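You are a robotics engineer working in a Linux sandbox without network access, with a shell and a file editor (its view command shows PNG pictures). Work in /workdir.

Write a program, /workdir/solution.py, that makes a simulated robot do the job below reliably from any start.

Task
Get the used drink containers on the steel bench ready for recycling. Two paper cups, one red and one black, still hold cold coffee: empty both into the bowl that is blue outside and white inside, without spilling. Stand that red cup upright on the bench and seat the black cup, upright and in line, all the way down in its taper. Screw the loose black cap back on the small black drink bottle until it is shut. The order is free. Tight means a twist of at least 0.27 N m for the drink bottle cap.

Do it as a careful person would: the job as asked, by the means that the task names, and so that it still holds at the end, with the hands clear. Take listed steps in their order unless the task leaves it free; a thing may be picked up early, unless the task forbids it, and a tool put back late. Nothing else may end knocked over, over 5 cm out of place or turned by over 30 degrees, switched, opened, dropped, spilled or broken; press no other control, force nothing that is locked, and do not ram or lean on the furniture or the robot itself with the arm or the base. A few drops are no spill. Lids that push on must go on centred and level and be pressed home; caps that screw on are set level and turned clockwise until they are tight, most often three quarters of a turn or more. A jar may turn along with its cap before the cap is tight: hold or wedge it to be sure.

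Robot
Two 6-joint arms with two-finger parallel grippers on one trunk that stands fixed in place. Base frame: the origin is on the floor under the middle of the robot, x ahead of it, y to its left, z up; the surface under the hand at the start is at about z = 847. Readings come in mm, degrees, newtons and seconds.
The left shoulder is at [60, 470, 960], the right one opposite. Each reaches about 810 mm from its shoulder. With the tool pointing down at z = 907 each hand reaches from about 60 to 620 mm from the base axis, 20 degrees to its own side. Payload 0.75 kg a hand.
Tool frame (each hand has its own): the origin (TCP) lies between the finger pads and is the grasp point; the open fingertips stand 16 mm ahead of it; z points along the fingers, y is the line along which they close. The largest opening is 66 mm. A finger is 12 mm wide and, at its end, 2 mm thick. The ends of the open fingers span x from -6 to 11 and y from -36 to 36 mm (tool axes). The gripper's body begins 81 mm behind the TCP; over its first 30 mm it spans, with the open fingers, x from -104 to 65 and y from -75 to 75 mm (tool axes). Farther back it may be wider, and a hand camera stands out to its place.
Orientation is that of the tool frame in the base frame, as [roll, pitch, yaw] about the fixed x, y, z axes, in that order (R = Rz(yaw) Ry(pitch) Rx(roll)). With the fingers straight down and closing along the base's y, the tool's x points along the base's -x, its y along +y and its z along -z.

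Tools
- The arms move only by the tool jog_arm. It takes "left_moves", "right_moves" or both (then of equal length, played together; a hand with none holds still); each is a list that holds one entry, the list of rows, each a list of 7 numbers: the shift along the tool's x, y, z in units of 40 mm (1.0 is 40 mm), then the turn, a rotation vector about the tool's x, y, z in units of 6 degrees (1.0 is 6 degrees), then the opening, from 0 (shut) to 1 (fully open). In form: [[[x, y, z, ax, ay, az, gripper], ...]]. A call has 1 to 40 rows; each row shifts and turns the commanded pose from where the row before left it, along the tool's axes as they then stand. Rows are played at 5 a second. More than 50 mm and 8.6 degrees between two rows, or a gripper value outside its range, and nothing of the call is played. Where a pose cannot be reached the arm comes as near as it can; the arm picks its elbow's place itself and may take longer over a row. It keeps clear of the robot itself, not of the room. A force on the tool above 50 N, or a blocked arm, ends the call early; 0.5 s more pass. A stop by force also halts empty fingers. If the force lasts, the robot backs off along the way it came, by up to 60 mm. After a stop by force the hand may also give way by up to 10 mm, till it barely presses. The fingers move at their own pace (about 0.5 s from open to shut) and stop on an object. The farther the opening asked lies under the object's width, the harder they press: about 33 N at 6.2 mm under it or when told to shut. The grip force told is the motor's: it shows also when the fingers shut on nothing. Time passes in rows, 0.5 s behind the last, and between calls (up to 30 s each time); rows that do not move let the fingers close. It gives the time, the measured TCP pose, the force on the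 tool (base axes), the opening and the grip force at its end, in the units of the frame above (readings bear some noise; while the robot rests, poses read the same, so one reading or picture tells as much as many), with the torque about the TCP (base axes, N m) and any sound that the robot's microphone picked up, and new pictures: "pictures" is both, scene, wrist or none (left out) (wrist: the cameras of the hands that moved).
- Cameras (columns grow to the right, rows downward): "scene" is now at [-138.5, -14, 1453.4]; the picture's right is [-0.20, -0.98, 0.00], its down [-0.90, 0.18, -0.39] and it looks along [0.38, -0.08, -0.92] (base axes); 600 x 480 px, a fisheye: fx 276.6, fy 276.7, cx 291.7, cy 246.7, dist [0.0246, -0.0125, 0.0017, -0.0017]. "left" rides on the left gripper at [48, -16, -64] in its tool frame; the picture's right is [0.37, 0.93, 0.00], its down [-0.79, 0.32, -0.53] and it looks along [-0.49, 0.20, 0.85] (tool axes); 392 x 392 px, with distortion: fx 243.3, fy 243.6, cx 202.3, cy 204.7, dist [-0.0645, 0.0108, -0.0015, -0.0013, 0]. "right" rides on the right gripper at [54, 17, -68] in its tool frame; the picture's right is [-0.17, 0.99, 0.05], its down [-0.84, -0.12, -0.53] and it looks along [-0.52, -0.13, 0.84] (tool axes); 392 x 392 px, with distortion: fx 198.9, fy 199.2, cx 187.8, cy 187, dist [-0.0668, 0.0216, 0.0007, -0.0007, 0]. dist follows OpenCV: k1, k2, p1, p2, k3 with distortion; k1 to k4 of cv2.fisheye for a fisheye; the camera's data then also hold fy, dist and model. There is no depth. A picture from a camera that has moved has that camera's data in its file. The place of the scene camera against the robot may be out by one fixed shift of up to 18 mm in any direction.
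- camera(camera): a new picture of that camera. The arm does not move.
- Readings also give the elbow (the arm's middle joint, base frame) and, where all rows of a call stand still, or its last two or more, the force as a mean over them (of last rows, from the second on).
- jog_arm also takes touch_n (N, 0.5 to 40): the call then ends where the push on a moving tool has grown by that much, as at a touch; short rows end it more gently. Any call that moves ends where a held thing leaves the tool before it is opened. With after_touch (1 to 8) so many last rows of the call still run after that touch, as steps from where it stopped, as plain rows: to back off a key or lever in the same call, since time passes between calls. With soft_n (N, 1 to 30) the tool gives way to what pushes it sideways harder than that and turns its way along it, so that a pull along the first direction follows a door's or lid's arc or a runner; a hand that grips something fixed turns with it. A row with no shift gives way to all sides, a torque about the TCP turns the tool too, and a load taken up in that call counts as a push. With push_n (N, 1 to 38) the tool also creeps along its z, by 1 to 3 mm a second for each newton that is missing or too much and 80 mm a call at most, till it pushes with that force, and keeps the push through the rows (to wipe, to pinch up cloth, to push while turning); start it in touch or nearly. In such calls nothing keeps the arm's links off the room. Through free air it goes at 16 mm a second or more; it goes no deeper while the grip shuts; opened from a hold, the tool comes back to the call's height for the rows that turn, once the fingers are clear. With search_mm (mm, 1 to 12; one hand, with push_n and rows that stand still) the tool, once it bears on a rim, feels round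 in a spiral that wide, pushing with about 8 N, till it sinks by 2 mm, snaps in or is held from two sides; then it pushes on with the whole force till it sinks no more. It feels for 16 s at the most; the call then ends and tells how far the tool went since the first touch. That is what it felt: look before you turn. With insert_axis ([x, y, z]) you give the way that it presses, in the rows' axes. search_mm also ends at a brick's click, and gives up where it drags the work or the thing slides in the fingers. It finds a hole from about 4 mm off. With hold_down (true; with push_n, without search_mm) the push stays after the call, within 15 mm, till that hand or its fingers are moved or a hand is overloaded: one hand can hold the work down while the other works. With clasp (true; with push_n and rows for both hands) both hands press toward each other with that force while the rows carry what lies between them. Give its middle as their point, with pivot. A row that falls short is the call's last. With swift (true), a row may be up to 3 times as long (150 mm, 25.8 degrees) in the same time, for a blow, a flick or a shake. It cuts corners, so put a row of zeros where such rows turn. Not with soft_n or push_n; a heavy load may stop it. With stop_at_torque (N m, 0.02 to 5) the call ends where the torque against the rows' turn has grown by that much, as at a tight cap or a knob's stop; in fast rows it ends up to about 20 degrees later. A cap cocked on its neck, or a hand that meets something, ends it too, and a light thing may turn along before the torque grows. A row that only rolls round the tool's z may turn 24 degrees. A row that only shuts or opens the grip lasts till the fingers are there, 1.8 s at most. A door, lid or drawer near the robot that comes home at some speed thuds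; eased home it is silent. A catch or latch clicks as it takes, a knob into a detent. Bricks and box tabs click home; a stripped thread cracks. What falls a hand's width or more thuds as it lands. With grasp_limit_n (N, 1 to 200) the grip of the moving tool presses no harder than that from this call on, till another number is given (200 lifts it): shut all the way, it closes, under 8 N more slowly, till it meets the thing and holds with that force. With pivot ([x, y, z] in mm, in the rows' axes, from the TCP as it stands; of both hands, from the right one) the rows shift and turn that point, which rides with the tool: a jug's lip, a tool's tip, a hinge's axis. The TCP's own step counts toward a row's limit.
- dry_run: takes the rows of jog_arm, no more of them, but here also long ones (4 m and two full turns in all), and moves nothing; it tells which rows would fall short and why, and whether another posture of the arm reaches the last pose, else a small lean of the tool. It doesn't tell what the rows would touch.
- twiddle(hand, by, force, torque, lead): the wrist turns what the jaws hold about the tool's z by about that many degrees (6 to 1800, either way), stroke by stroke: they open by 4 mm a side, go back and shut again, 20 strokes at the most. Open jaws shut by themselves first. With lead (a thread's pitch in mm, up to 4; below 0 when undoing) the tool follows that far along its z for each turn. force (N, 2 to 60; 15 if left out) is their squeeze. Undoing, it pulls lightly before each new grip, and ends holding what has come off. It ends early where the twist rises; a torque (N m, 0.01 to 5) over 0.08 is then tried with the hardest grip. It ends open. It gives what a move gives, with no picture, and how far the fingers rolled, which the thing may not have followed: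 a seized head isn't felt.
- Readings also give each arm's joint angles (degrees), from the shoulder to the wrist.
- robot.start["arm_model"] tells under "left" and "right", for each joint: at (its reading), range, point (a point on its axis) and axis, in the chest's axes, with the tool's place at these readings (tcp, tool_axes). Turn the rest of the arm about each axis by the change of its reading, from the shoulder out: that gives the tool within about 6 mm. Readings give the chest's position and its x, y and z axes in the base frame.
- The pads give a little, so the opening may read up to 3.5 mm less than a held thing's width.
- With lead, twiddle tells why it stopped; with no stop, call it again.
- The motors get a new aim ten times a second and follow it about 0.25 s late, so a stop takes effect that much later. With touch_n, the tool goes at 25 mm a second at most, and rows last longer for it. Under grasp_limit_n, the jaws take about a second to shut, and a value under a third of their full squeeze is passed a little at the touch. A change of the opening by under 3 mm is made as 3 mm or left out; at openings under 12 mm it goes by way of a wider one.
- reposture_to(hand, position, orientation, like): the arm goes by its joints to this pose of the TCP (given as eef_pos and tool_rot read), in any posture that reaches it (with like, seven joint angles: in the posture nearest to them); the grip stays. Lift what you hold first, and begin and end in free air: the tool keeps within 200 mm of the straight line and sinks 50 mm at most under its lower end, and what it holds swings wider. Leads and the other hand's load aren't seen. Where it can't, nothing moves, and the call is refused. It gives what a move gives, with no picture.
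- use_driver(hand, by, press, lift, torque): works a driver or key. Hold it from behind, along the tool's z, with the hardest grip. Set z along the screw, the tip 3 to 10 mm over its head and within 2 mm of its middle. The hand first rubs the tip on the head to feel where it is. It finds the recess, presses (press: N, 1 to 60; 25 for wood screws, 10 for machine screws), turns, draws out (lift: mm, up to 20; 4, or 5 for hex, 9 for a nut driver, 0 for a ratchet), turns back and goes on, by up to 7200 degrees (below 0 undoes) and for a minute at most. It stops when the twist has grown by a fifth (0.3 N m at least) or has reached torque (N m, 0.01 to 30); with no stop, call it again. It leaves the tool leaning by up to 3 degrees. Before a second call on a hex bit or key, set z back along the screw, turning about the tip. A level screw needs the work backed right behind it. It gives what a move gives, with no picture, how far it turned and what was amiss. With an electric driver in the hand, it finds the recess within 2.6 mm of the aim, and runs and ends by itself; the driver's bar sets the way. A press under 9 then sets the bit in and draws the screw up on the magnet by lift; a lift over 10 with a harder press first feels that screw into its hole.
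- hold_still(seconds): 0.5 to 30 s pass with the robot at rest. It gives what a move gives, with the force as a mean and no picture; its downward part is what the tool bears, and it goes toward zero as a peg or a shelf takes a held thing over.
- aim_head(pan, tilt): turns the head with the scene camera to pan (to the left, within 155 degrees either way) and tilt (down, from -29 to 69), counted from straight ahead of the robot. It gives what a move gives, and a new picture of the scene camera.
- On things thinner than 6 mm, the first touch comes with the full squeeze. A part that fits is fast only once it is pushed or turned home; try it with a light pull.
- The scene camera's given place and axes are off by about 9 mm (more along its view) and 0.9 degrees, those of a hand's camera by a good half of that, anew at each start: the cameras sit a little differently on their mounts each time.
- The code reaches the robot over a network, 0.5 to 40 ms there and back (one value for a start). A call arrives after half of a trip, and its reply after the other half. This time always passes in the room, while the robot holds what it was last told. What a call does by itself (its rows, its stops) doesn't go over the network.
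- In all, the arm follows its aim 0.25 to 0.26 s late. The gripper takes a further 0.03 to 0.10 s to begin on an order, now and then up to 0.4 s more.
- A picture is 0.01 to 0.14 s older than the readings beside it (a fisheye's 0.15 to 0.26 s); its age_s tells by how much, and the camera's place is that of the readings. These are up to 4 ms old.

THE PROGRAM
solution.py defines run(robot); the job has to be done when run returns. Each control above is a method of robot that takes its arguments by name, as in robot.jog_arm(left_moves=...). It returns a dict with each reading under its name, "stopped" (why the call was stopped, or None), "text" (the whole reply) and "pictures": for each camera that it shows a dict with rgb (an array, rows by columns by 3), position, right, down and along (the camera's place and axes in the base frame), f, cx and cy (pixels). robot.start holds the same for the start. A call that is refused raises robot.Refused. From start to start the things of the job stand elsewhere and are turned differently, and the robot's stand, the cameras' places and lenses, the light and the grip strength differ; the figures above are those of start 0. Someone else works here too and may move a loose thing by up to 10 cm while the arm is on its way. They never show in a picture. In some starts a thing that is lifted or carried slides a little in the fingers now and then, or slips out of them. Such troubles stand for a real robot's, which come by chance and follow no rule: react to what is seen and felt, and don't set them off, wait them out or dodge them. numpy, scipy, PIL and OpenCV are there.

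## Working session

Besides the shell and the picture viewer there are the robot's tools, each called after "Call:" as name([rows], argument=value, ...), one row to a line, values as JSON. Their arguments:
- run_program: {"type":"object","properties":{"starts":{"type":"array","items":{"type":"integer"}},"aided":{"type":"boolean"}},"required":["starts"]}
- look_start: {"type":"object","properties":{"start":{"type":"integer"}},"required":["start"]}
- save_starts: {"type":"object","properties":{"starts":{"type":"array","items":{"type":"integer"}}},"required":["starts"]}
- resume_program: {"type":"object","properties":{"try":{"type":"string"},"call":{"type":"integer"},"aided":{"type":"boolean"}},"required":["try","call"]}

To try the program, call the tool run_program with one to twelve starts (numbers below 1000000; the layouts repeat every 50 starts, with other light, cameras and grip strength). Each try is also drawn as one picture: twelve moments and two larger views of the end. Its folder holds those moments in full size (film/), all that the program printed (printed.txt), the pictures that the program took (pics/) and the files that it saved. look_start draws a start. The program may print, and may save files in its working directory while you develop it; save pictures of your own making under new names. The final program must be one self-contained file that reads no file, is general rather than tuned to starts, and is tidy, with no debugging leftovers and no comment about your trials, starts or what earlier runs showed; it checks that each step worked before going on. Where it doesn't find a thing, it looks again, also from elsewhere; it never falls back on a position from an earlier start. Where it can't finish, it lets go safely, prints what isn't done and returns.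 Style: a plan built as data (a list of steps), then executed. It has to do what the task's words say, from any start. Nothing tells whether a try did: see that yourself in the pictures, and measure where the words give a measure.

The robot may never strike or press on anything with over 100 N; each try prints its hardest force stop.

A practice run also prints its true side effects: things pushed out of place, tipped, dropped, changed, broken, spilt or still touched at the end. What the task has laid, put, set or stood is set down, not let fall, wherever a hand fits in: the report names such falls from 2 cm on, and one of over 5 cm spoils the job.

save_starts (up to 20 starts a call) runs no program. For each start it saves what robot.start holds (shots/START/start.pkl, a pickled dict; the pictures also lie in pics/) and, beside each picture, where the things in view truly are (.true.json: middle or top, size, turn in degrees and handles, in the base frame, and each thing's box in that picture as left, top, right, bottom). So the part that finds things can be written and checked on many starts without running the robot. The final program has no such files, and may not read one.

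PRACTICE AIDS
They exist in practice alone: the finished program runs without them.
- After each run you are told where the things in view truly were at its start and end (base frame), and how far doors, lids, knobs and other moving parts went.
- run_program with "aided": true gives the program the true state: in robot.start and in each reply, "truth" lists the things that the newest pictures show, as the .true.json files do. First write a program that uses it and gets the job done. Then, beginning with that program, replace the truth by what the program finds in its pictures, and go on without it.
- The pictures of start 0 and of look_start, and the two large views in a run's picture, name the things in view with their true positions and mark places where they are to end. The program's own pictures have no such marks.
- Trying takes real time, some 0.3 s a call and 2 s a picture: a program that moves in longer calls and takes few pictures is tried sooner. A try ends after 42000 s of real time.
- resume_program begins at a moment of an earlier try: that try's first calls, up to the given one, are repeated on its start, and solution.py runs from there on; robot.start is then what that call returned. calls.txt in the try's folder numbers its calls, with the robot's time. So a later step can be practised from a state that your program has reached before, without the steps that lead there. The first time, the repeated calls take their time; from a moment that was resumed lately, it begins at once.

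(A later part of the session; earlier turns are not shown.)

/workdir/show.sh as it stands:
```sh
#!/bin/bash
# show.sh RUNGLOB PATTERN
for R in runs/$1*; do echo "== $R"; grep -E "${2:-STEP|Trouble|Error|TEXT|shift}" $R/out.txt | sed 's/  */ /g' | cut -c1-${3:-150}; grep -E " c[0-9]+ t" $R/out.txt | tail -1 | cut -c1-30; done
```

Call:
run_program(starts=[0,20,28,29,33,34,55,57,59,61,64,71], aided=true)

```text
start 0: the program ran to its end; ended at 532 s after 327 calls; force stops 0; side effects: none; picture: runs/031_start0/film.png
truly, at the start (base frame, mm): used paper cup middle [308.0, -20.0, 877.0], turned 144.0 degrees; used bowl middle [492.0, 151.0, 881.0], turned 179.0 degrees; steel bench top top [619.0, 475.0, 847.0], turned -89.0 degrees; used paper cup middle [339.0, 201.0, 877.0], turned -5.0 degrees; empty drink bottle middle [569.0, -38.0, 928.0], turned -125.0 degrees; drink bottle cap middle [399.0, -126.0, 853.0], turned -89.0 degrees; used fork middle [538.0, 405.0, 858.0], turned -83.0 degrees
truly, at the end (base frame, mm): used paper cup middle [318.0, 24.0, 877.0], turned -115.0 degrees; used bowl middle [492.0, 151.0, 881.0], turned 179.0 degrees; steel bench top top [619.0, 475.0, 847.0], turned -89.0 degrees; used paper cup middle [318.0, 24.0, 904.0], turned -123.0 degrees; empty drink bottle middle [573.0, -27.0, 928.0], turned -146.0 degrees; used fork middle [538.0, 405.0, 858.0], turned -83.0 degrees
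truly, parts that move: steel bench drawer slides from 0 (shut) to 605 (open) mm: 0 at the start, 0 to 0 on the way, 0 at the end
Trying to set the cap on the bottle: the cap slipped out of the right hand
All steps are done.

start 20: the program ran to its end; ended at 470 s after 317 calls; force stops 0; side effects: none; picture: runs/031_start20/film.png
truly, at the start (base frame, mm): used paper cup middle [352.0, -44.0, 885.0], turned -103.0 degrees; used bowl middle [517.0, 66.0, 890.0], turned 86.0 degrees; steel bench top top [627.0, 389.0, 856.0], turned -88.0 degrees; used paper cup middle [290.0, 156.0, 885.0], turned -92.0 degrees; empty drink bottle middle [504.0, -285.0, 937.0], turned 17.0 degrees; drink bottle cap middle [396.0, -214.0, 862.0], turned -147.0 degrees; used fork middle [456.0, 300.0, 867.0], turned -51.0 degrees
truly, at the end (base frame, mm): used paper cup middle [341.0, 17.0, 885.0], turned -86.0 degrees; used bowl middle [517.0, 66.0, 890.0], turned 86.0 degrees; steel bench top top [627.0, 389.0, 856.0], turned -88.0 degrees; used paper cup middle [341.0, 17.0, 913.0], turned -113.0 degrees; empty drink bottle middle [515.0, -284.0, 937.0], turned -102.0 degrees; drink bottle cap middle [515.0, -284.0, 1016.0], turned -150.0 degrees; used fork middle [456.0, 300.0, 867.0], turned -51.0 degrees
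truly, parts that move: steel bench drawer slides from 0 (shut) to 605 (open) mm: 0 at the start, 0 to 0 on the way, 0 at the end
All steps are done.

start 28: the program ran to its end; ended at 499 s after 310 calls; force stops 0; side effects: none; picture: runs/031_start28/film.png
truly, at the start (base frame, mm): used paper cup middle [323.0, -119.0, 876.0], turned -99.0 degrees; used bowl middle [534.0, 71.0, 881.0], turned -103.0 degrees; steel bench top top [650.0, 337.0, 847.0], turned -95.0 degrees; used paper cup middle [411.0, 195.0, 876.0], turned 76.0 degrees; empty drink bottle middle [532.0, -237.0, 928.0], turned -104.0 degrees; drink bottle cap middle [355.0, -237.0, 853.0], turned -67.0 degrees; used fork middle [516.0, 287.0, 858.0], turned -92.0 degrees
truly, at the end (base frame, mm): used paper cup middle [295.0, 0.0, 876.0], turned -115.0 degrees; used bowl middle [534.0, 71.0, 881.0], turned -103.0 degrees; steel bench top top [650.0, 337.0, 847.0], turned -95.0 degrees; used paper cup middle [295.0, 0.0, 904.0], turned 62.0 degrees; empty drink bottle middle [519.0, -245.0, 928.0], turned -110.0 degrees; drink bottle cap middle [519.0, -245.0, 1006.0], turned -89.0 degrees; used fork middle [516.0, 287.0, 858.0], turned -92.0 degrees
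truly, parts that move: steel bench drawer slides from 0 (shut) to 605 (open) mm: 0 at the start, 0 to 0 on the way, 0 at the end; pump bottle of dish soap pump slides from 0 (shut) to 13 (open) mm: -0 at the start, -0 to -0 on the way, -0 at the end
Trying to set the cap on the bottle: the cap slipped out of the right hand
All steps are done.

start 29: the program ran to its end; ended at 486 s after 286 calls; force stops 0; side effects: none; picture: runs/031_start29/film.png
truly, at the start (base frame, mm): used paper cup middle [370.0, -29.0, 878.0], turned -158.0 degrees; used bowl middle [551.0, 41.0, 883.0], turned 156.0 degrees; steel bench top top [638.0, 413.0, 849.0], turned -93.0 degrees; used paper cup middle [432.0, 215.0, 878.0], turned -6.0 degrees; empty drink bottle middle [534.0, -154.0, 930.0], turned 27.0 degrees; drink bottle cap middle [361.0, -157.0, 855.0], turned -42.0 degrees
truly, at the end (base frame, mm): used paper cup middle [333.0, 23.0, 878.0], turned 112.0 degrees; used bowl middle [551.0, 41.0, 883.0], turned 156.0 degrees; steel bench top top [638.0, 413.0, 849.0], turned -93.0 degrees; used paper cup middle [333.0, 23.0, 906.0], turned -25.0 degrees; empty drink bottle middle [536.0, -148.0, 930.0], turned -95.0 degrees; drink bottle cap middle [536.0, -148.0, 1008.0], turned -34.0 degrees; used fork middle [550.0, 286.0, 860.0], turned -78.0 degrees
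truly, parts that move: steel bench drawer slides from 0 (shut) to 605 (open) mm: 0 at the start, 0 to 0 on the way, 0 at the end; pump bottle of dish soap pump slides from 0 (shut) to 13 (open) mm: -0 at the start, -0 to -0 on the way, -0 at the end
Trying to set the cap on the bottle: the cap slipped out of the right hand
All steps are done.

start 33: the program ran to its end; ended at 467 s after 298 calls; force stops 0; side effects: none; picture: runs/031_start33/film.png
truly, at the start (base frame, mm): used paper cup middle [365.0, -13.0, 886.0], turned -137.0 degrees; used bowl middle [547.0, 106.0, 891.0], turned 64.0 degrees; steel bench top top [625.0, 435.0, 857.0], turned -86.0 degrees; used paper cup middle [339.0, 213.0, 886.0], turned 137.0 degrees; empty drink bottle middle [510.0, -189.0, 938.0], turned 79.0 degrees; drink bottle cap middle [410.0, -173.0, 863.0], turned -50.0 degrees
truly, at the end (base frame, mm): used paper cup middle [356.0, 28.0, 886.0], turned -170.0 degrees; used bowl middle [547.0, 106.0, 891.0], turned 64.0 degrees; steel bench top top [625.0, 435.0, 857.0], turned -86.0 degrees; used paper cup middle [356.0, 29.0, 913.0], turned 159.0 degrees; empty drink bottle middle [503.0, -176.0, 938.0], turned -28.0 degrees; drink bottle cap middle [503.0, -176.0, 1016.0], turned -27.0 degrees; used fork middle [534.0, 362.0, 867.0], turned -70.0 degrees; used teaspoon middle [602.0, 367.0, 864.0], turned -71.0 degrees
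truly, parts that move: steel bench drawer slides from 0 (shut) to 605 (open) mm: 0 at the start, 0 to 0 on the way, 0 at the end
All steps are done.

start 34: the program ran to its end; ended at 836 s after 868 calls; force stops 0; side effects: none; picture: runs/031_start34/film.png
truly, at the start (base frame, mm): used paper cup middle [370.0, -148.0, 873.0], turned 147.0 degrees; used bowl middle [552.0, 81.0, 878.0], turned 102.0 degrees; steel bench top top [616.0, 451.0, 844.0], turned -84.0 degrees; used paper cup middle [375.0, 158.0, 873.0], turned -6.0 degrees; empty drink bottle middle [540.0, -210.0, 925.0], turned -45.0 degrees; drink bottle cap middle [444.0, -166.0, 850.0], turned -103.0 degrees; used fork middle [526.0, 286.0, 854.0], turned -97.0 degrees
truly, at the end (base frame, mm): used paper cup middle [359.0, 14.0, 873.0], turned -180.0 degrees; used bowl middle [552.0, 81.0, 878.0], turned 102.0 degrees; steel bench top top [616.0, 451.0, 844.0], turned -84.0 degrees; used paper cup middle [359.0, 14.0, 900.0], turned -143.0 degrees; empty drink bottle middle [531.0, -194.0, 925.0], turned 82.0 degrees; drink bottle cap middle [531.0, -194.0, 1003.0], turned -141.0 degrees; used fork middle [526.0, 286.0, 854.0], turned -97.0 degrees
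truly, parts that move: steel bench drawer slides from 0 (shut) to 605 (open) mm: 0 at the start, 0 to 0 on the way, 0 at the end; dryer start button slides from 0 (shut) to 4 (open) mm: -0 at the start, -0 to -0 on the way, -0 at the end
Trying to tighten the cap: the fingers missed the cap
Trying to tighten the cap: the fingers missed the cap
All steps are done.

start 55: the program ran to its end; ended at 535 s after 376 calls; force stops 0; side effects: none; picture: runs/031_start55/film.png
truly, at the start (base frame, mm): used paper cup middle [440.0, 13.0, 884.0], turned 141.0 degrees; used bowl middle [567.0, -59.0, 889.0], turned -98.0 degrees; steel bench top top [639.0, 445.0, 855.0], turned -84.0 degrees; used paper cup middle [445.0, 196.0, 884.0], turned 158.0 degrees; empty drink bottle middle [529.0, -199.0, 936.0], turned -80.0 degrees; drink bottle cap middle [470.0, -166.0, 861.0], turned -105.0 degrees
truly, at the end (base frame, mm): used paper cup middle [423.0, -9.0, 884.0], turned 151.0 degrees; used bowl middle [567.0, -59.0, 889.0], turned -98.0 degrees; steel bench top top [639.0, 445.0, 855.0], turned -84.0 degrees; used paper cup middle [423.0, -9.0, 912.0], turned 42.0 degrees; empty drink bottle middle [532.0, -198.0, 936.0], turned -78.0 degrees; drink bottle cap middle [532.0, -198.0, 1014.0], turned -12.0 degrees
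truly, parts that move: steel bench drawer slides from 0 (shut) to 605 (open) mm: 0 at the start, 0 to 0 on the way, 0 at the end
All steps are done.

start 57: the program ran to its end; ended at 273 s after 143 calls; force stops 0; side effects: none; picture: runs/031_start57/film.png
truly, at the start (base frame, mm): used paper cup middle [411.0, -1.0, 881.0], turned -54.0 degrees; used bowl middle [592.0, -1.0, 885.0], turned -85.0 degrees; steel bench top top [730.0, 446.0, 851.0], turned -95.0 degrees; used paper cup middle [373.0, 134.0, 881.0], turned 51.0 degrees; empty drink bottle middle [592.0, -137.0, 932.0], turned -99.0 degrees; drink bottle cap middle [437.0, -108.0, 857.0], turned -67.0 degrees
truly, at the end (base frame, mm): used paper cup middle [384.0, 2.0, 881.0], turned -55.0 degrees; used bowl middle [592.0, -1.0, 885.0], turned -85.0 degrees; steel bench top top [730.0, 446.0, 851.0], turned -95.0 degrees; used paper cup middle [384.0, 2.0, 908.0], turned 57.0 degrees; empty drink bottle middle [592.0, -137.0, 932.0], turned -99.0 degrees
truly, parts that move: steel bench drawer slides from 0 (shut) to 605 (open) mm: 0 at the start, 0 to 0 on the way, 0 at the end
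Trying to set the cap on the bottle: the right hand can't get at the bottle
Trying to set the cap on the bottle: the things can't be brought within reach
Trying to set the cap on the bottle: the things can't be brought within reach
Trying to set the cap on the bottle: the things can't be brought within reach
Not done: set the cap on the bottle; tighten the cap

start 59: the program ran to its end; ended at 579 s after 411 calls; force stops 0; side effects: none; picture: runs/031_start59/film.png
truly, at the start (base frame, mm): used paper cup middle [437.0, 59.0, 889.0], turned 104.0 degrees; used bowl middle [661.0, 136.0, 894.0], turned 160.0 degrees; steel bench top top [721.0, 500.0, 860.0], turned -87.0 degrees; used paper cup middle [426.0, 167.0, 889.0], turned -59.0 degrees; empty drink bottle middle [722.0, -173.0, 941.0], turned -76.0 degrees; drink bottle cap middle [515.0, -112.0, 866.0], turned -36.0 degrees
truly, at the end (base frame, mm): used paper cup middle [518.0, 22.0, 889.0], turned 96.0 degrees; used bowl middle [661.0, 136.0, 894.0], turned 160.0 degrees; steel bench top top [721.0, 500.0, 860.0], turned -87.0 degrees; used paper cup middle [518.0, 21.0, 916.0], turned -157.0 degrees; empty drink bottle middle [646.0, -168.0, 941.0], turned -111.0 degrees
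truly, parts that move: steel bench drawer slides from 0 (shut) to 605 (open) mm: 0 at the start, 0 to 0 on the way, 0 at the end; dryer start button slides from 0 (shut) to 4 (open) mm: -0 at the start, -0 to -0 on the way, -0 at the end
Trying to set the cap on the bottle: the cap slipped out of the left hand
All steps are done.

start 61: the program ran to its end; ended at 473 s after 311 calls; force stops 0; side effects: none; picture: runs/031_start61/film.png
truly, at the start (base frame, mm): used paper cup middle [515.0, 90.0, 882.0], turned 68.0 degrees; used bowl middle [535.0, 267.0, 887.0], turned 169.0 degrees; steel bench top top [617.0, 669.0, 853.0], turned -85.0 degrees; used paper cup middle [369.0, 197.0, 882.0], turned 166.0 degrees; empty drink bottle middle [542.0, -8.0, 934.0], turned 54.0 degrees; drink bottle cap middle [434.0, 49.0, 859.0], turned -137.0 degrees
truly, at the end (base frame, mm): used paper cup middle [515.0, 89.0, 882.0], turned 139.0 degrees; used bowl middle [535.0, 267.0, 887.0], turned 169.0 degrees; steel bench top top [617.0, 669.0, 853.0], turned -85.0 degrees; used paper cup middle [515.0, 88.0, 910.0], turned 142.0 degrees; empty drink bottle middle [537.0, -9.0, 934.0], turned 64.0 degrees; used fork middle [523.0, 469.0, 864.0], turned -83.0 degrees; used teaspoon middle [615.0, 498.0, 860.0], turned -80.0 degrees
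truly, parts that move: steel bench drawer slides from 0 (shut) to 605 (open) mm: 0 at the start, 0 to 0 on the way, 0 at the end
All steps are done.

start 64: the program ran to its end; ended at 478 s after 314 calls; force stops 0; side effects: none; picture: runs/031_start64/film.png
truly, at the start (base frame, mm): used paper cup middle [450.0, -87.0, 880.0], turned 111.0 degrees; used bowl middle [611.0, -13.0, 885.0], turned -10.0 degrees; steel bench top top [744.0, 341.0, 851.0], turned -97.0 degrees; used paper cup middle [415.0, 154.0, 880.0], turned -51.0 degrees; empty drink bottle middle [523.0, -200.0, 932.0], turned -61.0 degrees; drink bottle cap middle [446.0, -212.0, 857.0], turned -43.0 degrees
truly, at the end (base frame, mm): used paper cup middle [399.0, -18.0, 880.0], turned 116.0 degrees; used bowl middle [611.0, -13.0, 885.0], turned -10.0 degrees; steel bench top top [744.0, 341.0, 851.0], turned -97.0 degrees; used paper cup middle [399.0, -18.0, 908.0], turned -170.0 degrees; empty drink bottle middle [521.0, -220.0, 932.0], turned -64.0 degrees; drink bottle cap middle [521.0, -220.0, 1010.0], turned -53.0 degrees
truly, parts that move: steel bench drawer slides from 0 (shut) to 605 (open) mm: 0 at the start, 0 to 0 on the way, 0 at the end
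Trying to set the cap on the bottle: the cap slipped out of the right hand
All steps are done.

start 71: the program ran to its end; ended at 549 s after 365 calls; force stops 0; side effects: none; picture: runs/031_start71/film.png
truly, at the start (base frame, mm): used paper cup middle [450.0, -40.0, 875.0], turned 89.0 degrees; used bowl middle [585.0, -35.0, 880.0], turned -89.0 degrees; steel bench top top [710.0, 409.0, 846.0], turned -95.0 degrees; used paper cup middle [446.0, 185.0, 875.0], turned -28.0 degrees; empty drink bottle middle [494.0, -268.0, 927.0], turned 177.0 degrees; drink bottle cap middle [429.0, -167.0, 852.0], turned -144.0 degrees; used fork middle [565.0, 288.0, 857.0], turned -129.0 degrees
truly, at the end (base frame, mm): used paper cup middle [456.0, -101.0, 875.0], turned 88.0 degrees; used bowl middle [585.0, -35.0, 880.0], turned -89.0 degrees; steel bench top top [710.0, 409.0, 846.0], turned -95.0 degrees; used paper cup middle [456.0, -101.0, 903.0], turned 14.0 degrees; empty drink bottle middle [505.0, -277.0, 927.0], turned 160.0 degrees; drink bottle cap middle [505.0, -277.0, 1005.0], turned -60.0 degrees; used fork middle [565.0, 288.0, 857.0], turned -129.0 degrees
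truly, parts that move: steel bench drawer slides from 0 (shut) to 605 (open) mm: 0 at the start, 0 to 0 on the way, 0 at the end
Trying to set the cap on the bottle: the right hand can't get at the cap
All steps are done.
```

```bash
cd /workdir; ./show.sh 031 "EXP|Trouble|Error" 160
```

```text
== runs/031_start0
EXP moved bowl [-11.5 -77.5 0.0]
EXP moved bottle [67.3 16.2 0.0]
EXP slip cap
 Trouble the cap slipped out of the right hand
  c326 t532 w2129/58 reposture
== runs/031_start20
EXP moved red cup [ 54.4 -43.4 0.0]
EXP moved black cup [-56.8 0.0 0.0]
  c316 t470 w7198/41 reposture
== runs/031_start28
EXP moved bowl [69.8 -3.7 0.0]
EXP moved cap [-39.4 -10.9 0.0]
EXP slip cap
 Trouble the cap slipped out of the right hand
  c309 t499 w2189/43 reposture
== runs/031_start29
EXP moved bowl [ 27.8 -52.7 0.0]
EXP moved bottle [-14.5 -62.9 0.0]
EXP slip cap
 Trouble the cap slipped out of the right hand
  c285 t486 w2135/59 reposture
== runs/031_start33
EXP moved red cup [-53.7 -0.9 0.0]
EXP moved black cup [-23.4 88.0 0.0]
  c297 t467 w2217/46 reposture
== runs/031_start34
EXP moved bottle [-42.8 20.1 0.0]
EXP moved cap [70.9 44.8 0.0]
 Trouble the fingers missed the cap
 Trouble the fingers missed the cap
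  c867 t836 w3006/48 reposture
== runs/031_start55
EXP moved red cup [ -8.5 -50.3 0.0]
EXP moved cap [63.2 44.2 0.0]
  c375 t535 w2349/47 reposture
== runs/031_start57
EXP moved red cup [54.4 -4.6 0.0]
EXP moved bottle [-35.5 37.4 0.0]
 Trouble the right hand can't get at the bottle
 Trouble the things can't be brought within reach
 Trouble the things can't be brought within reach
 Trouble the things can't be brought within reach
  c143 t273 w1897/44 reposture
== runs/031_start59
EXP moved bowl [ 15.6 -89.0 0.0]
EXP moved bottle [55.2 47.0 0.0]
EXP slip cap
 Trouble the cap slipped out of the left hand
  c410 t579 w2447/46 reposture
== runs/031_start61
EXP moved bowl [ 36.6 -81.6 0.0]
EXP moved black cup [ 88.4 -31.3 0.0]
  c310 t473 w2419/36 reposture
== runs/031_start64
EXP moved red cup [ 73.4 -55.0 0.0]
EXP moved cap [-29.4 -63.3 0.0]
EXP slip cap
 Trouble the cap slipped out of the right hand
  c313 t478 w2315/38 reposture
== runs/031_start71
EXP moved bottle [73.6 0.9 0.0]
EXP moved cap [56.9 34.2 0.0]
 Trouble the right hand can't get at the cap
  c364 t549 w7870/69 reposture
```

```bash
cd /workdir && cat src/h_bottle.py src/g_cups.py
```

```text
# ---------------------------------------------------------------- the bottle

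WRIST_END = 155.0
OVER_MOUTH = 22.0
THREAD_PITCH = 2.8
TIGHT_READING = 0.4
NEAR_ENOUGH = 150.0


def over_neck(hand, grip, bottle, height, beyond=0.0):
    """The upright tool pose with the cap's lower edge this high over the bottle's foot, and so far beyond it."""
    R = tool_axes(heading_of(bottle - shoulder(hand)), 90)
    return Pose(bottle + Z * height + CAP.middle - R @ (grip(CAP.middle) + X * beyond), R)


def capping_cost(world, hand, bottle):
    """The cost for a hand to turn the cap on a bottle at this place, while the other steadies it."""
    poses = [over_neck(hand, SCREWING_GRIP, bottle, BOTTLE.height + height) for height in (-10, OVER_MOUTH)]
    planner = Planner(world, hand, ["bottle"])
    turning = planner.cost(*poses)
    if turning == np.inf or planner.joints([over_neck(hand, SCREWING_GRIP, bottle, BOTTLE.height, 30)]) is None:
        return np.inf
    return turning + cheapest(ways_to(Planner(world, OTHER[hand], ["bottle", "cap"]), STEADYING_GRIP, bottle))[0]


@dataclass
class Capping:
    """The hand that turns the cap, and where bottle and cap are to stand before that."""
    hand: str
    bottle: Shift
    cap: Shift

    def costs(self, world):
        costs = [capping_cost(world, self.hand, self.bottle.spot)]
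        for shift in (self.bottle, self.cap):
            costs.append(0 if world.has_room(shift.name, shift.spot) else np.inf)
            if shift.hand:
                costs += [reach_cost(world, shift.hand, shift.name, shift.grip, place) for place in (None, shift.spot)]
            world = world.imagined({shift.name: shift.spot})
        return costs + [reach_cost(world, self.hand, "cap", SCREWING_GRIP)]


def plan_cap_shift(rig, world, hand):
    return plan_shift(rig, world, "cap", functools.partial(reach_cost, world, hand, "cap", SCREWING_GRIP))


def plan_capping(rig, world):
    def plan(_, hand):
        cost, bottle = plan_shift(rig, world, "bottle", functools.partial(capping_cost, world, hand),
                                  lambda spot: plan_cap_shift(rig, world.imagined({"bottle": spot}), hand)[0])
        return cost, bottle and Capping(hand, bottle, plan_cap_shift(rig, world.imagined({"bottle": bottle.spot}), hand)[1])

    return cheapest_refined([(plan_cap_shift(rig, world.imagined({"bottle": None}), hand)[0]
                              + plan_shift(rig, world, "bottle", functools.partial(capping_cost, world, hand))[0], hand)
                             for hand in HANDS], plan)


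def meet_at_bottle(rig, hand, grip):
    """Bring one hand over the neck, and grip the bottle with the other."""
    world, holder = rig.world, rig.arms[OTHER[hand]]
    place = world.place("bottle")
    rig.arms[hand].travel(over_neck(hand, grip, place, BOTTLE.height + OVER_MOUTH))
    held = close_on(rig, holder.hand, "bottle", STEADYING_GRIP)
    world.put("bottle", (holder.pose @ held)(BOTTLE.middle), 2.0)
    if np.linalg.norm(world.place("bottle") - place) > 15:
        rig.arms[hand].travel(over_neck(hand, grip, world.place("bottle"), BOTTLE.height + OVER_MOUTH))


def aim_at_mouth(rig, hand):
    """Look at the bottle's mouth past the cap, and bring the cap right over it."""
    world, arm = rig.world, rig.arms[hand]
    grip = check_grip(rig, hand, around=False)
    if angle_between(grip.axis, -Z) > 12:
        raise Trouble("the cap sits askew in the fingers")
    places = []
    for beyond in (30, 24, 36, 20, 16, 12):
        lookout = over_neck(hand, grip, world.place("bottle"), BOTTLE.height + 12, beyond)
        if Planner(world, hand).joints([lookout], LOWEST - 6) is None:
            continue
        arm.slide(lookout, pace=GENTLE)
        place = world.sight_mouth(rig.picture(hand), world.place("bottle"))
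        if place is None:
            continue
        for earlier in places:
            if np.linalg.norm(place - earlier) < 2.5:
                over = over_neck(hand, grip, (place + earlier) / 2, BOTTLE.height + 7)
                arm.move_to(over, within=0.9)
                return over
        places.append(place)
    raise Trouble("the bottle's mouth can't be seen")


def start_cap(rig):
    """Set the cap level on the neck, and turn it until the thread has drawn it in."""
    world = rig.world
    rig.locate("bottle", "cap")
    cost, capping = plan_capping(rig, world)
    carry_out(rig, cost, capping and capping.bottle)
    hand = capping.hand
    rig.locate("bottle", "cap")
    carry_out(rig, *plan_cap_shift(rig, world, hand))
    meet_at_bottle(rig, hand, take(rig, hand, "cap", SCREWING_GRIP))
    trace("step", "seating", hand)  # DEV
    seat_cap(rig, hand)


def seat_cap(rig, hand):
    world, arm = rig.world, rig.arms[hand]
    for _ in range(4):
        over = aim_at_mouth(rig, hand)
        grip = world.held[hand][1]
        trace("over", rig)  # DEV
        lower_to_touch(arm, over, 22, lag=6)
        trace("edge", (arm.pose @ grip).p[2] - world.bench, rig)  # DEV
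        jammed = arm.roll(WRIST_END - arm.wound, grip(CAP.middle), THREAD_PITCH, stop_at_torque=0.15)
        sunk = world.bench + BOTTLE.height - (arm.pose @ grip).p[2]
        trace("turned", sunk, rig)  # DEV
        if not jammed and 2 < sunk < 14:
            del world.held[hand]
            world.put("bottle", (arm.pose @ grip).p, 2.0)
            world.shapes["bottle"] = CAPPED_BOTTLE
            return
        arm.roll(-20 - arm.wound, grip(CAP.middle), -THREAD_PITCH)
        arm.slide(arm.pose.shifted(Z * (sunk + 12)))
    raise Trouble("the cap doesn't find the bottle's thread")


def tighten_cap(rig):
    """Turn the cap, stroke by stroke, until the wrist reads a twist well over what counts as tight."""
    world, grip = rig.world, SCREWING_GRIP
    hand = next((hand for hand in HANDS if rig.arms[hand].engaged == "cap"), None)
    if not hand:
        rig.locate("bottle")
        cost, shift, hand = cheapest((*plan_shift(rig, world, "bottle", functools.partial(capping_cost, world, hand)), hand)
                                     for hand in HANDS)
        carry_out(rig, cost, shift)
        rig.arms[hand].set_gap(2 * CAP.radius + 18)
        meet_at_bottle(rig, hand, grip)
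        rig.arms[hand].engaged = "cap"
        rig.arms[hand].move_to(over_neck(hand, grip, world.place("bottle"), SEATED_CAP))
    arm, holder = rig.arms[hand], rig.arms[OTHER[hand]]
    holder.set_gap(NARROWEST["bottle"], grasp_limit_n=16)
    centre = flat(world.place("bottle")) + Z * (arm.pose.p[2] - 1.5)
    for squeeze in (18, 22, 28, 34):
        arm.set_gap(2 * CAP.radius + 14)
        arm.roll(-WRIST_END - arm.wound, np.zeros(3))
        arm.move_to(Pose(centre, swing(arm.pose.axis, -Z) @ arm.pose.R))
        arm.set_gap(0, grasp_limit_n=squeeze)
        trace("regrip", rig)  # DEV
        if abs(arm.reading.gap - 2 * CAP.radius) > 4:
            raise Trouble("the fingers missed the cap")
        if arm.roll(2 * WRIST_END - 40, np.zeros(3), THREAD_PITCH + 5, step=7, stop_at_torque=0.09):
            for _ in range(30):
                trace("twist", arm.wound, arm.reading.twist, holder.reading.gap, rig)  # DEV
                if arm.reading.twist > TIGHT_READING:
                    let_go(rig, hand, back=35)
                    let_go(rig, holder.hand)
                    return
                arm.roll(2, np.zeros(3), 0.3)
    raise Trouble("the cap doesn't get tight")


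def return_bottle(rig):
    """Bring the bottle back if it had to be moved far."""
    def strayed(spot):
        return np.linalg.norm(flat(spot - rig.homes["bottle"])) / NEAR_ENOUGH

    for hand in HANDS:
        rig.park(hand)
    if strayed(rig.world.place("bottle")) > 1:
        rig.locate("bottle")
        carry_out(rig, *plan_shift(rig, rig.world, "bottle", lambda spot: strayed(spot) + 5 * (strayed(spot) > 0.9)))


# ---------------------------------------------------------------- the cups

POURING_PACE = 11.0
DRAINED_TILT = 92.0
PRESSING_GRIPS = [grip_at(NESTED_CUP + 56, pitch, (0, 0, 0)) for pitch in (35, 45)]


def pour_poses(grip, bowl, heading, side, steepest, short):
    """Tool poses that tip a cup forward and to one side, with its lip a little short of the bowl's middle.

    The farther forward it tips, the better the stream clears the lower finger, and the steeper the tool must stand.
    """
    level, ahead = holding(grip, bowl, heading).R, turn(Z * heading) @ X
    sine, cosine = -level[2, 2], np.hypot(*level[:2, 2])
    poses = []
    for tilt in np.radians(np.linspace(0.01, 108, 13)):
        fall = sine * np.cos(tilt) + cosine * np.sin(tilt) * np.cos(np.radians(45))
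        fall = np.clip(fall, np.sin(np.radians(26)), np.sin(np.radians(steepest)))
        lip = np.arccos(np.clip((fall - sine * np.cos(tilt)) / (cosine * np.sin(tilt)), 0, 1))
        R = turn(turn(Z * (90 + side * np.degrees(lip))) @ ahead * np.degrees(tilt)) @ level
        R = turn(Z * (heading - heading_of(R[:, 2]))) @ R
        cup = Pose(np.zeros(3), R) @ grip
        stream = cup(Z * CUP.height) + unit(flat(cup.axis)) * (CUP.radius * cup.axis[2] + 6) + short * ahead
        poses.append(Pose(bowl - flat(stream) + Z * (BOWL.height + 12 - cup(CUP.rings())[:, 2].min()), R))
    return poses


def ways_to_pour(planner, grip, bowl):
    """The cost of each manner of pouring, and its arguments for pour_poses."""
    return [(planner.cost(*pour_poses(grip, bowl, heading, side, *style)[::2]) + extra, (heading, side, *style))
            for heading in headings(planner.hand, bowl) for side in (-1, 1)
            for *style, extra in ((58, 3, 0), (50, 10, 0.25), (43, 17, 0.7), (36, 26, 1.8))]


def best_pours(world, name):
    """For each hand and grip that can empty a cup: the cost, the hand, the grip and the tool's poses."""
    bowl, pours = world.place("bowl"), []
    for hand, grip in itertools.product(HANDS, CUP_GRIPS):
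        cost, manner = cheapest(ways_to_pour(Planner(world, hand, [name], (name, grip)), grip, bowl))
        if cost < np.inf:
            pours.append((cost, hand, grip, pour_poses(grip, bowl, *manner)))
    if not pours:
        raise Trouble("no hand can pour into the bowl")
    return pours


def carry_over(rig, hand, target, plan):
    """Carry a cup to the first of the poses that plan(grip, place) gives for a thing, and give these poses.

    The thing is looked at from a little way off and from above, and followed if it has been moved.
    """
    world, arm = rig.world, rig.arms[hand]
    for _ in range(4):
        if target not in world.standing:
            break
        place = world.place(target)
        over = plan(world.held[hand][1], place)[0]
        stand_off = over.shifted(-unit(flat(over.axis)) * (world.shapes[target].radius + 45))
        if Planner(world, hand).cost(stand_off) < np.inf:
            arm.travel(stand_off)
            world.loosen(target, 1.5)
            check_grip(rig, hand)
        if world.stands_at(target, place):
            arm.travel(plan(world.held[hand][1], world.place(target))[0])
            grip = check_grip(rig, hand)
            rig.look("scene")
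            if world.stands_at(target, place):
                return plan(grip, world.place(target))
    raise Trouble(f"the {target} isn't where it was")


def empty_cup(rig, name):
    """Take a cup, first moving it to where the better hand for pouring gets at it, and tip it out over the bowl."""
    world = rig.world
    rig.locate(name, "bowl")
    pours = best_pours(world, name)

    def best_pourer(place):
        return cheapest((cost - cheapest(pours)[0] + reach_cost(world, hand, name, grip, place), hand, grip, poses[0])
                        for cost, hand, grip, poses in pours)

    def plan(grip, bowl):
        cost, manner = best_reached(arm, ways_to_pour(Planner(world, hand), grip, bowl),
                                    lambda manner: pour_poses(grip, bowl, *manner)[0])
        if cost == np.inf:
            raise Trouble(f"the {hand} hand can't pour into the bowl")
        trace("pour", hand, cost, np.array(manner))  # DEV
        return pour_poses(grip, bowl, *manner)

    carry_out(rig, *plan_shift(rig, world, name, lambda place: best_pourer(place)[0]))
    _, hand, grip, onward = best_pourer(world.place(name))
    arm = rig.arms[hand]
    take(rig, hand, name, grip, onward)
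    poses = carry_over(rig, hand, "bowl", plan)
    arm.slide(*poses, pace=POURING_PACE)
    rig.call("hold_still", seconds=2.5)
    tilt = angle_between(arm.pose.R @ check_grip(rig, hand, around=False).axis, Z)
    trace("tilt", tilt)  # DEV
    reached = int(np.argmin([arm.pose.apart(pose)[1] for pose in poses]))
    arm.slide(*poses[reached::-1], pace=BRISK)
    if tilt < DRAINED_TILT:
        raise Trouble(f"the {name} didn't tip far enough")


def nesting_poses(grip, place, heading):
    """Tool poses with a cup over the one at a place, as deep in it as the fingertips allow, and left behind."""
    fingertips = grip.inverse()(finger_corners(0, 1, [0]))[:, 2].min()
    over, inside = (holding(grip, place + Z * height, heading)
                    for height in (CUP.height + 14, max(CUP.height + 5 - fingertips, NESTED_CUP)))
    return over, inside, backed_off(inside, HOVER)


def ways_to_nest(world, hand, grip, place):
    planner = Planner(world, hand, ["red cup", "black cup"], ("black cup", grip))
    return [(planner.cost(*nesting_poses(grip, place, heading)), heading) for heading in headings(hand, place)]


def stand_red_cup(rig):
    """Stand the red cup where the black one can be put into it, and out of the way of the work that follows."""
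    hand = rig.world.carrier("red cup")
    if not hand:
        return rig.locate("red cup")
    resting, cleared = rig.at_rest({}), rig.at_rest({"black cup": None})
    _, pourer, grip, pour = cheapest((cost + min(reach_cost(resting, side, "black cup", grip), WORTH_A_MOVE), side, grip, poses)
                                     for cost, side, grip, poses in best_pours(cleared, "black cup"))
    _, capping = plan_capping(rig, cleared)

    def hindrance(spot):
        then, later = resting.imagined({"red cup": spot}), cleared.imagined({"red cup": spot})
        costs = [reach_cost(then, pourer, "black cup", grip), Planner(later, pourer, (), ("black cup", grip)).cost(*pour[::4])]
        return np.minimum(costs + (capping.costs(later) if capping else []), 6).sum()

    least = hindrance(None)
    put_away(rig, hand, lambda spot: min(cheapest(ways_to_nest(cleared, pourer, grip, spot))[0], 4) + hindrance(spot) - least)
    rig.park(hand)


def check_red_cup(rig):
    if rig.world.shows_coffee(rig.locate("red cup"), "red cup"):
        empty_cup(rig, "red cup")
        stand_red_cup(rig)
        raise Trouble("there was coffee left in the red cup")


def nest_cups(rig):
    """Lower the black cup into the red one, and leave it there."""
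    world = rig.world

    def best_nester(place):
        return cheapest((cost + cheapest(ways_to_nest(world, hand, grip, place))[0], hand, grip) for cost, hand, grip in takes)

    def plan(grip, place):
        cost, heading = best_reached(arm, ways_to_nest(world, hand, grip, place),
                                     lambda heading: nesting_poses(grip, place, heading)[0])
        if cost == np.inf:
            raise Trouble(f"the {hand} hand can't get over the red cup")
        return nesting_poses(grip, place, heading)

    hand = world.carrier("black cup")
    if not hand:
        rig.locate("red cup", "black cup")
        takes = [(reach_cost(world, hand, "black cup", grip), hand, grip) for hand in HANDS for grip in CUP_GRIPS]
        carry_out(rig, *plan_shift(rig, world, "red cup", lambda place: best_nester(place)[0]))
        _, hand, grip = best_nester(world.place("red cup"))
        take(rig, hand, "black cup", grip)
    arm = rig.arms[hand]
    over, inside, _ = carry_over(rig, hand, "red cup", plan)
    arm.move_to(over)
    arm.slide(inside)
    trace("nested", arm.pose.p - inside.p)  # DEV
    if (arm.pose @ check_grip(rig, hand, around=False)).p[2] > world.bench + CUP.height - 8:
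        arm.slide(arm.pose.shifted(Z * 20))
        raise Trouble("the black cup didn't go into the red one")
    world.shapes["red cup"] = CUP_STACK
    world.loosen("red cup", 3.0)
    let_go(rig, hand)


def press_cup_home(rig):
    """Take the upper cup by its rim, push it down until the fingers slide, and measure how it sits."""
    world = rig.world
    cost, hand, grip = cheapest((reach_cost(world, hand, "red cup", grip)
                                 + np.linalg.norm(rig.arms[hand].pose.p - world.place("red cup")) / 100, hand, grip)
                                for hand in HANDS for grip in PRESSING_GRIPS)
    arm = rig.arms[hand]
    close_on(rig, hand, "red cup", grip)
    lower_to_touch(arm, arm.pose, 4)
    let_go(rig, hand)
    view = rig.picture(hand)
    spacing = world.rim_spacing(view) if "red cup" in world.study(view) else np.inf
    trace("sits", spacing, rig)  # DEV
    if spacing > NESTED_CUP + 4:
        raise Trouble("the black cup isn't seen to sit right down in the red one")
    rig.park(hand)
```

```bash
cd /workdir && grep -n "step set the cap" runs/031_start57/out.txt | head; awk '/step set the cap/{f=1} f' runs/031_start57/out.txt | cut -c1-200 | head -60
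```

```text
(no output)
```

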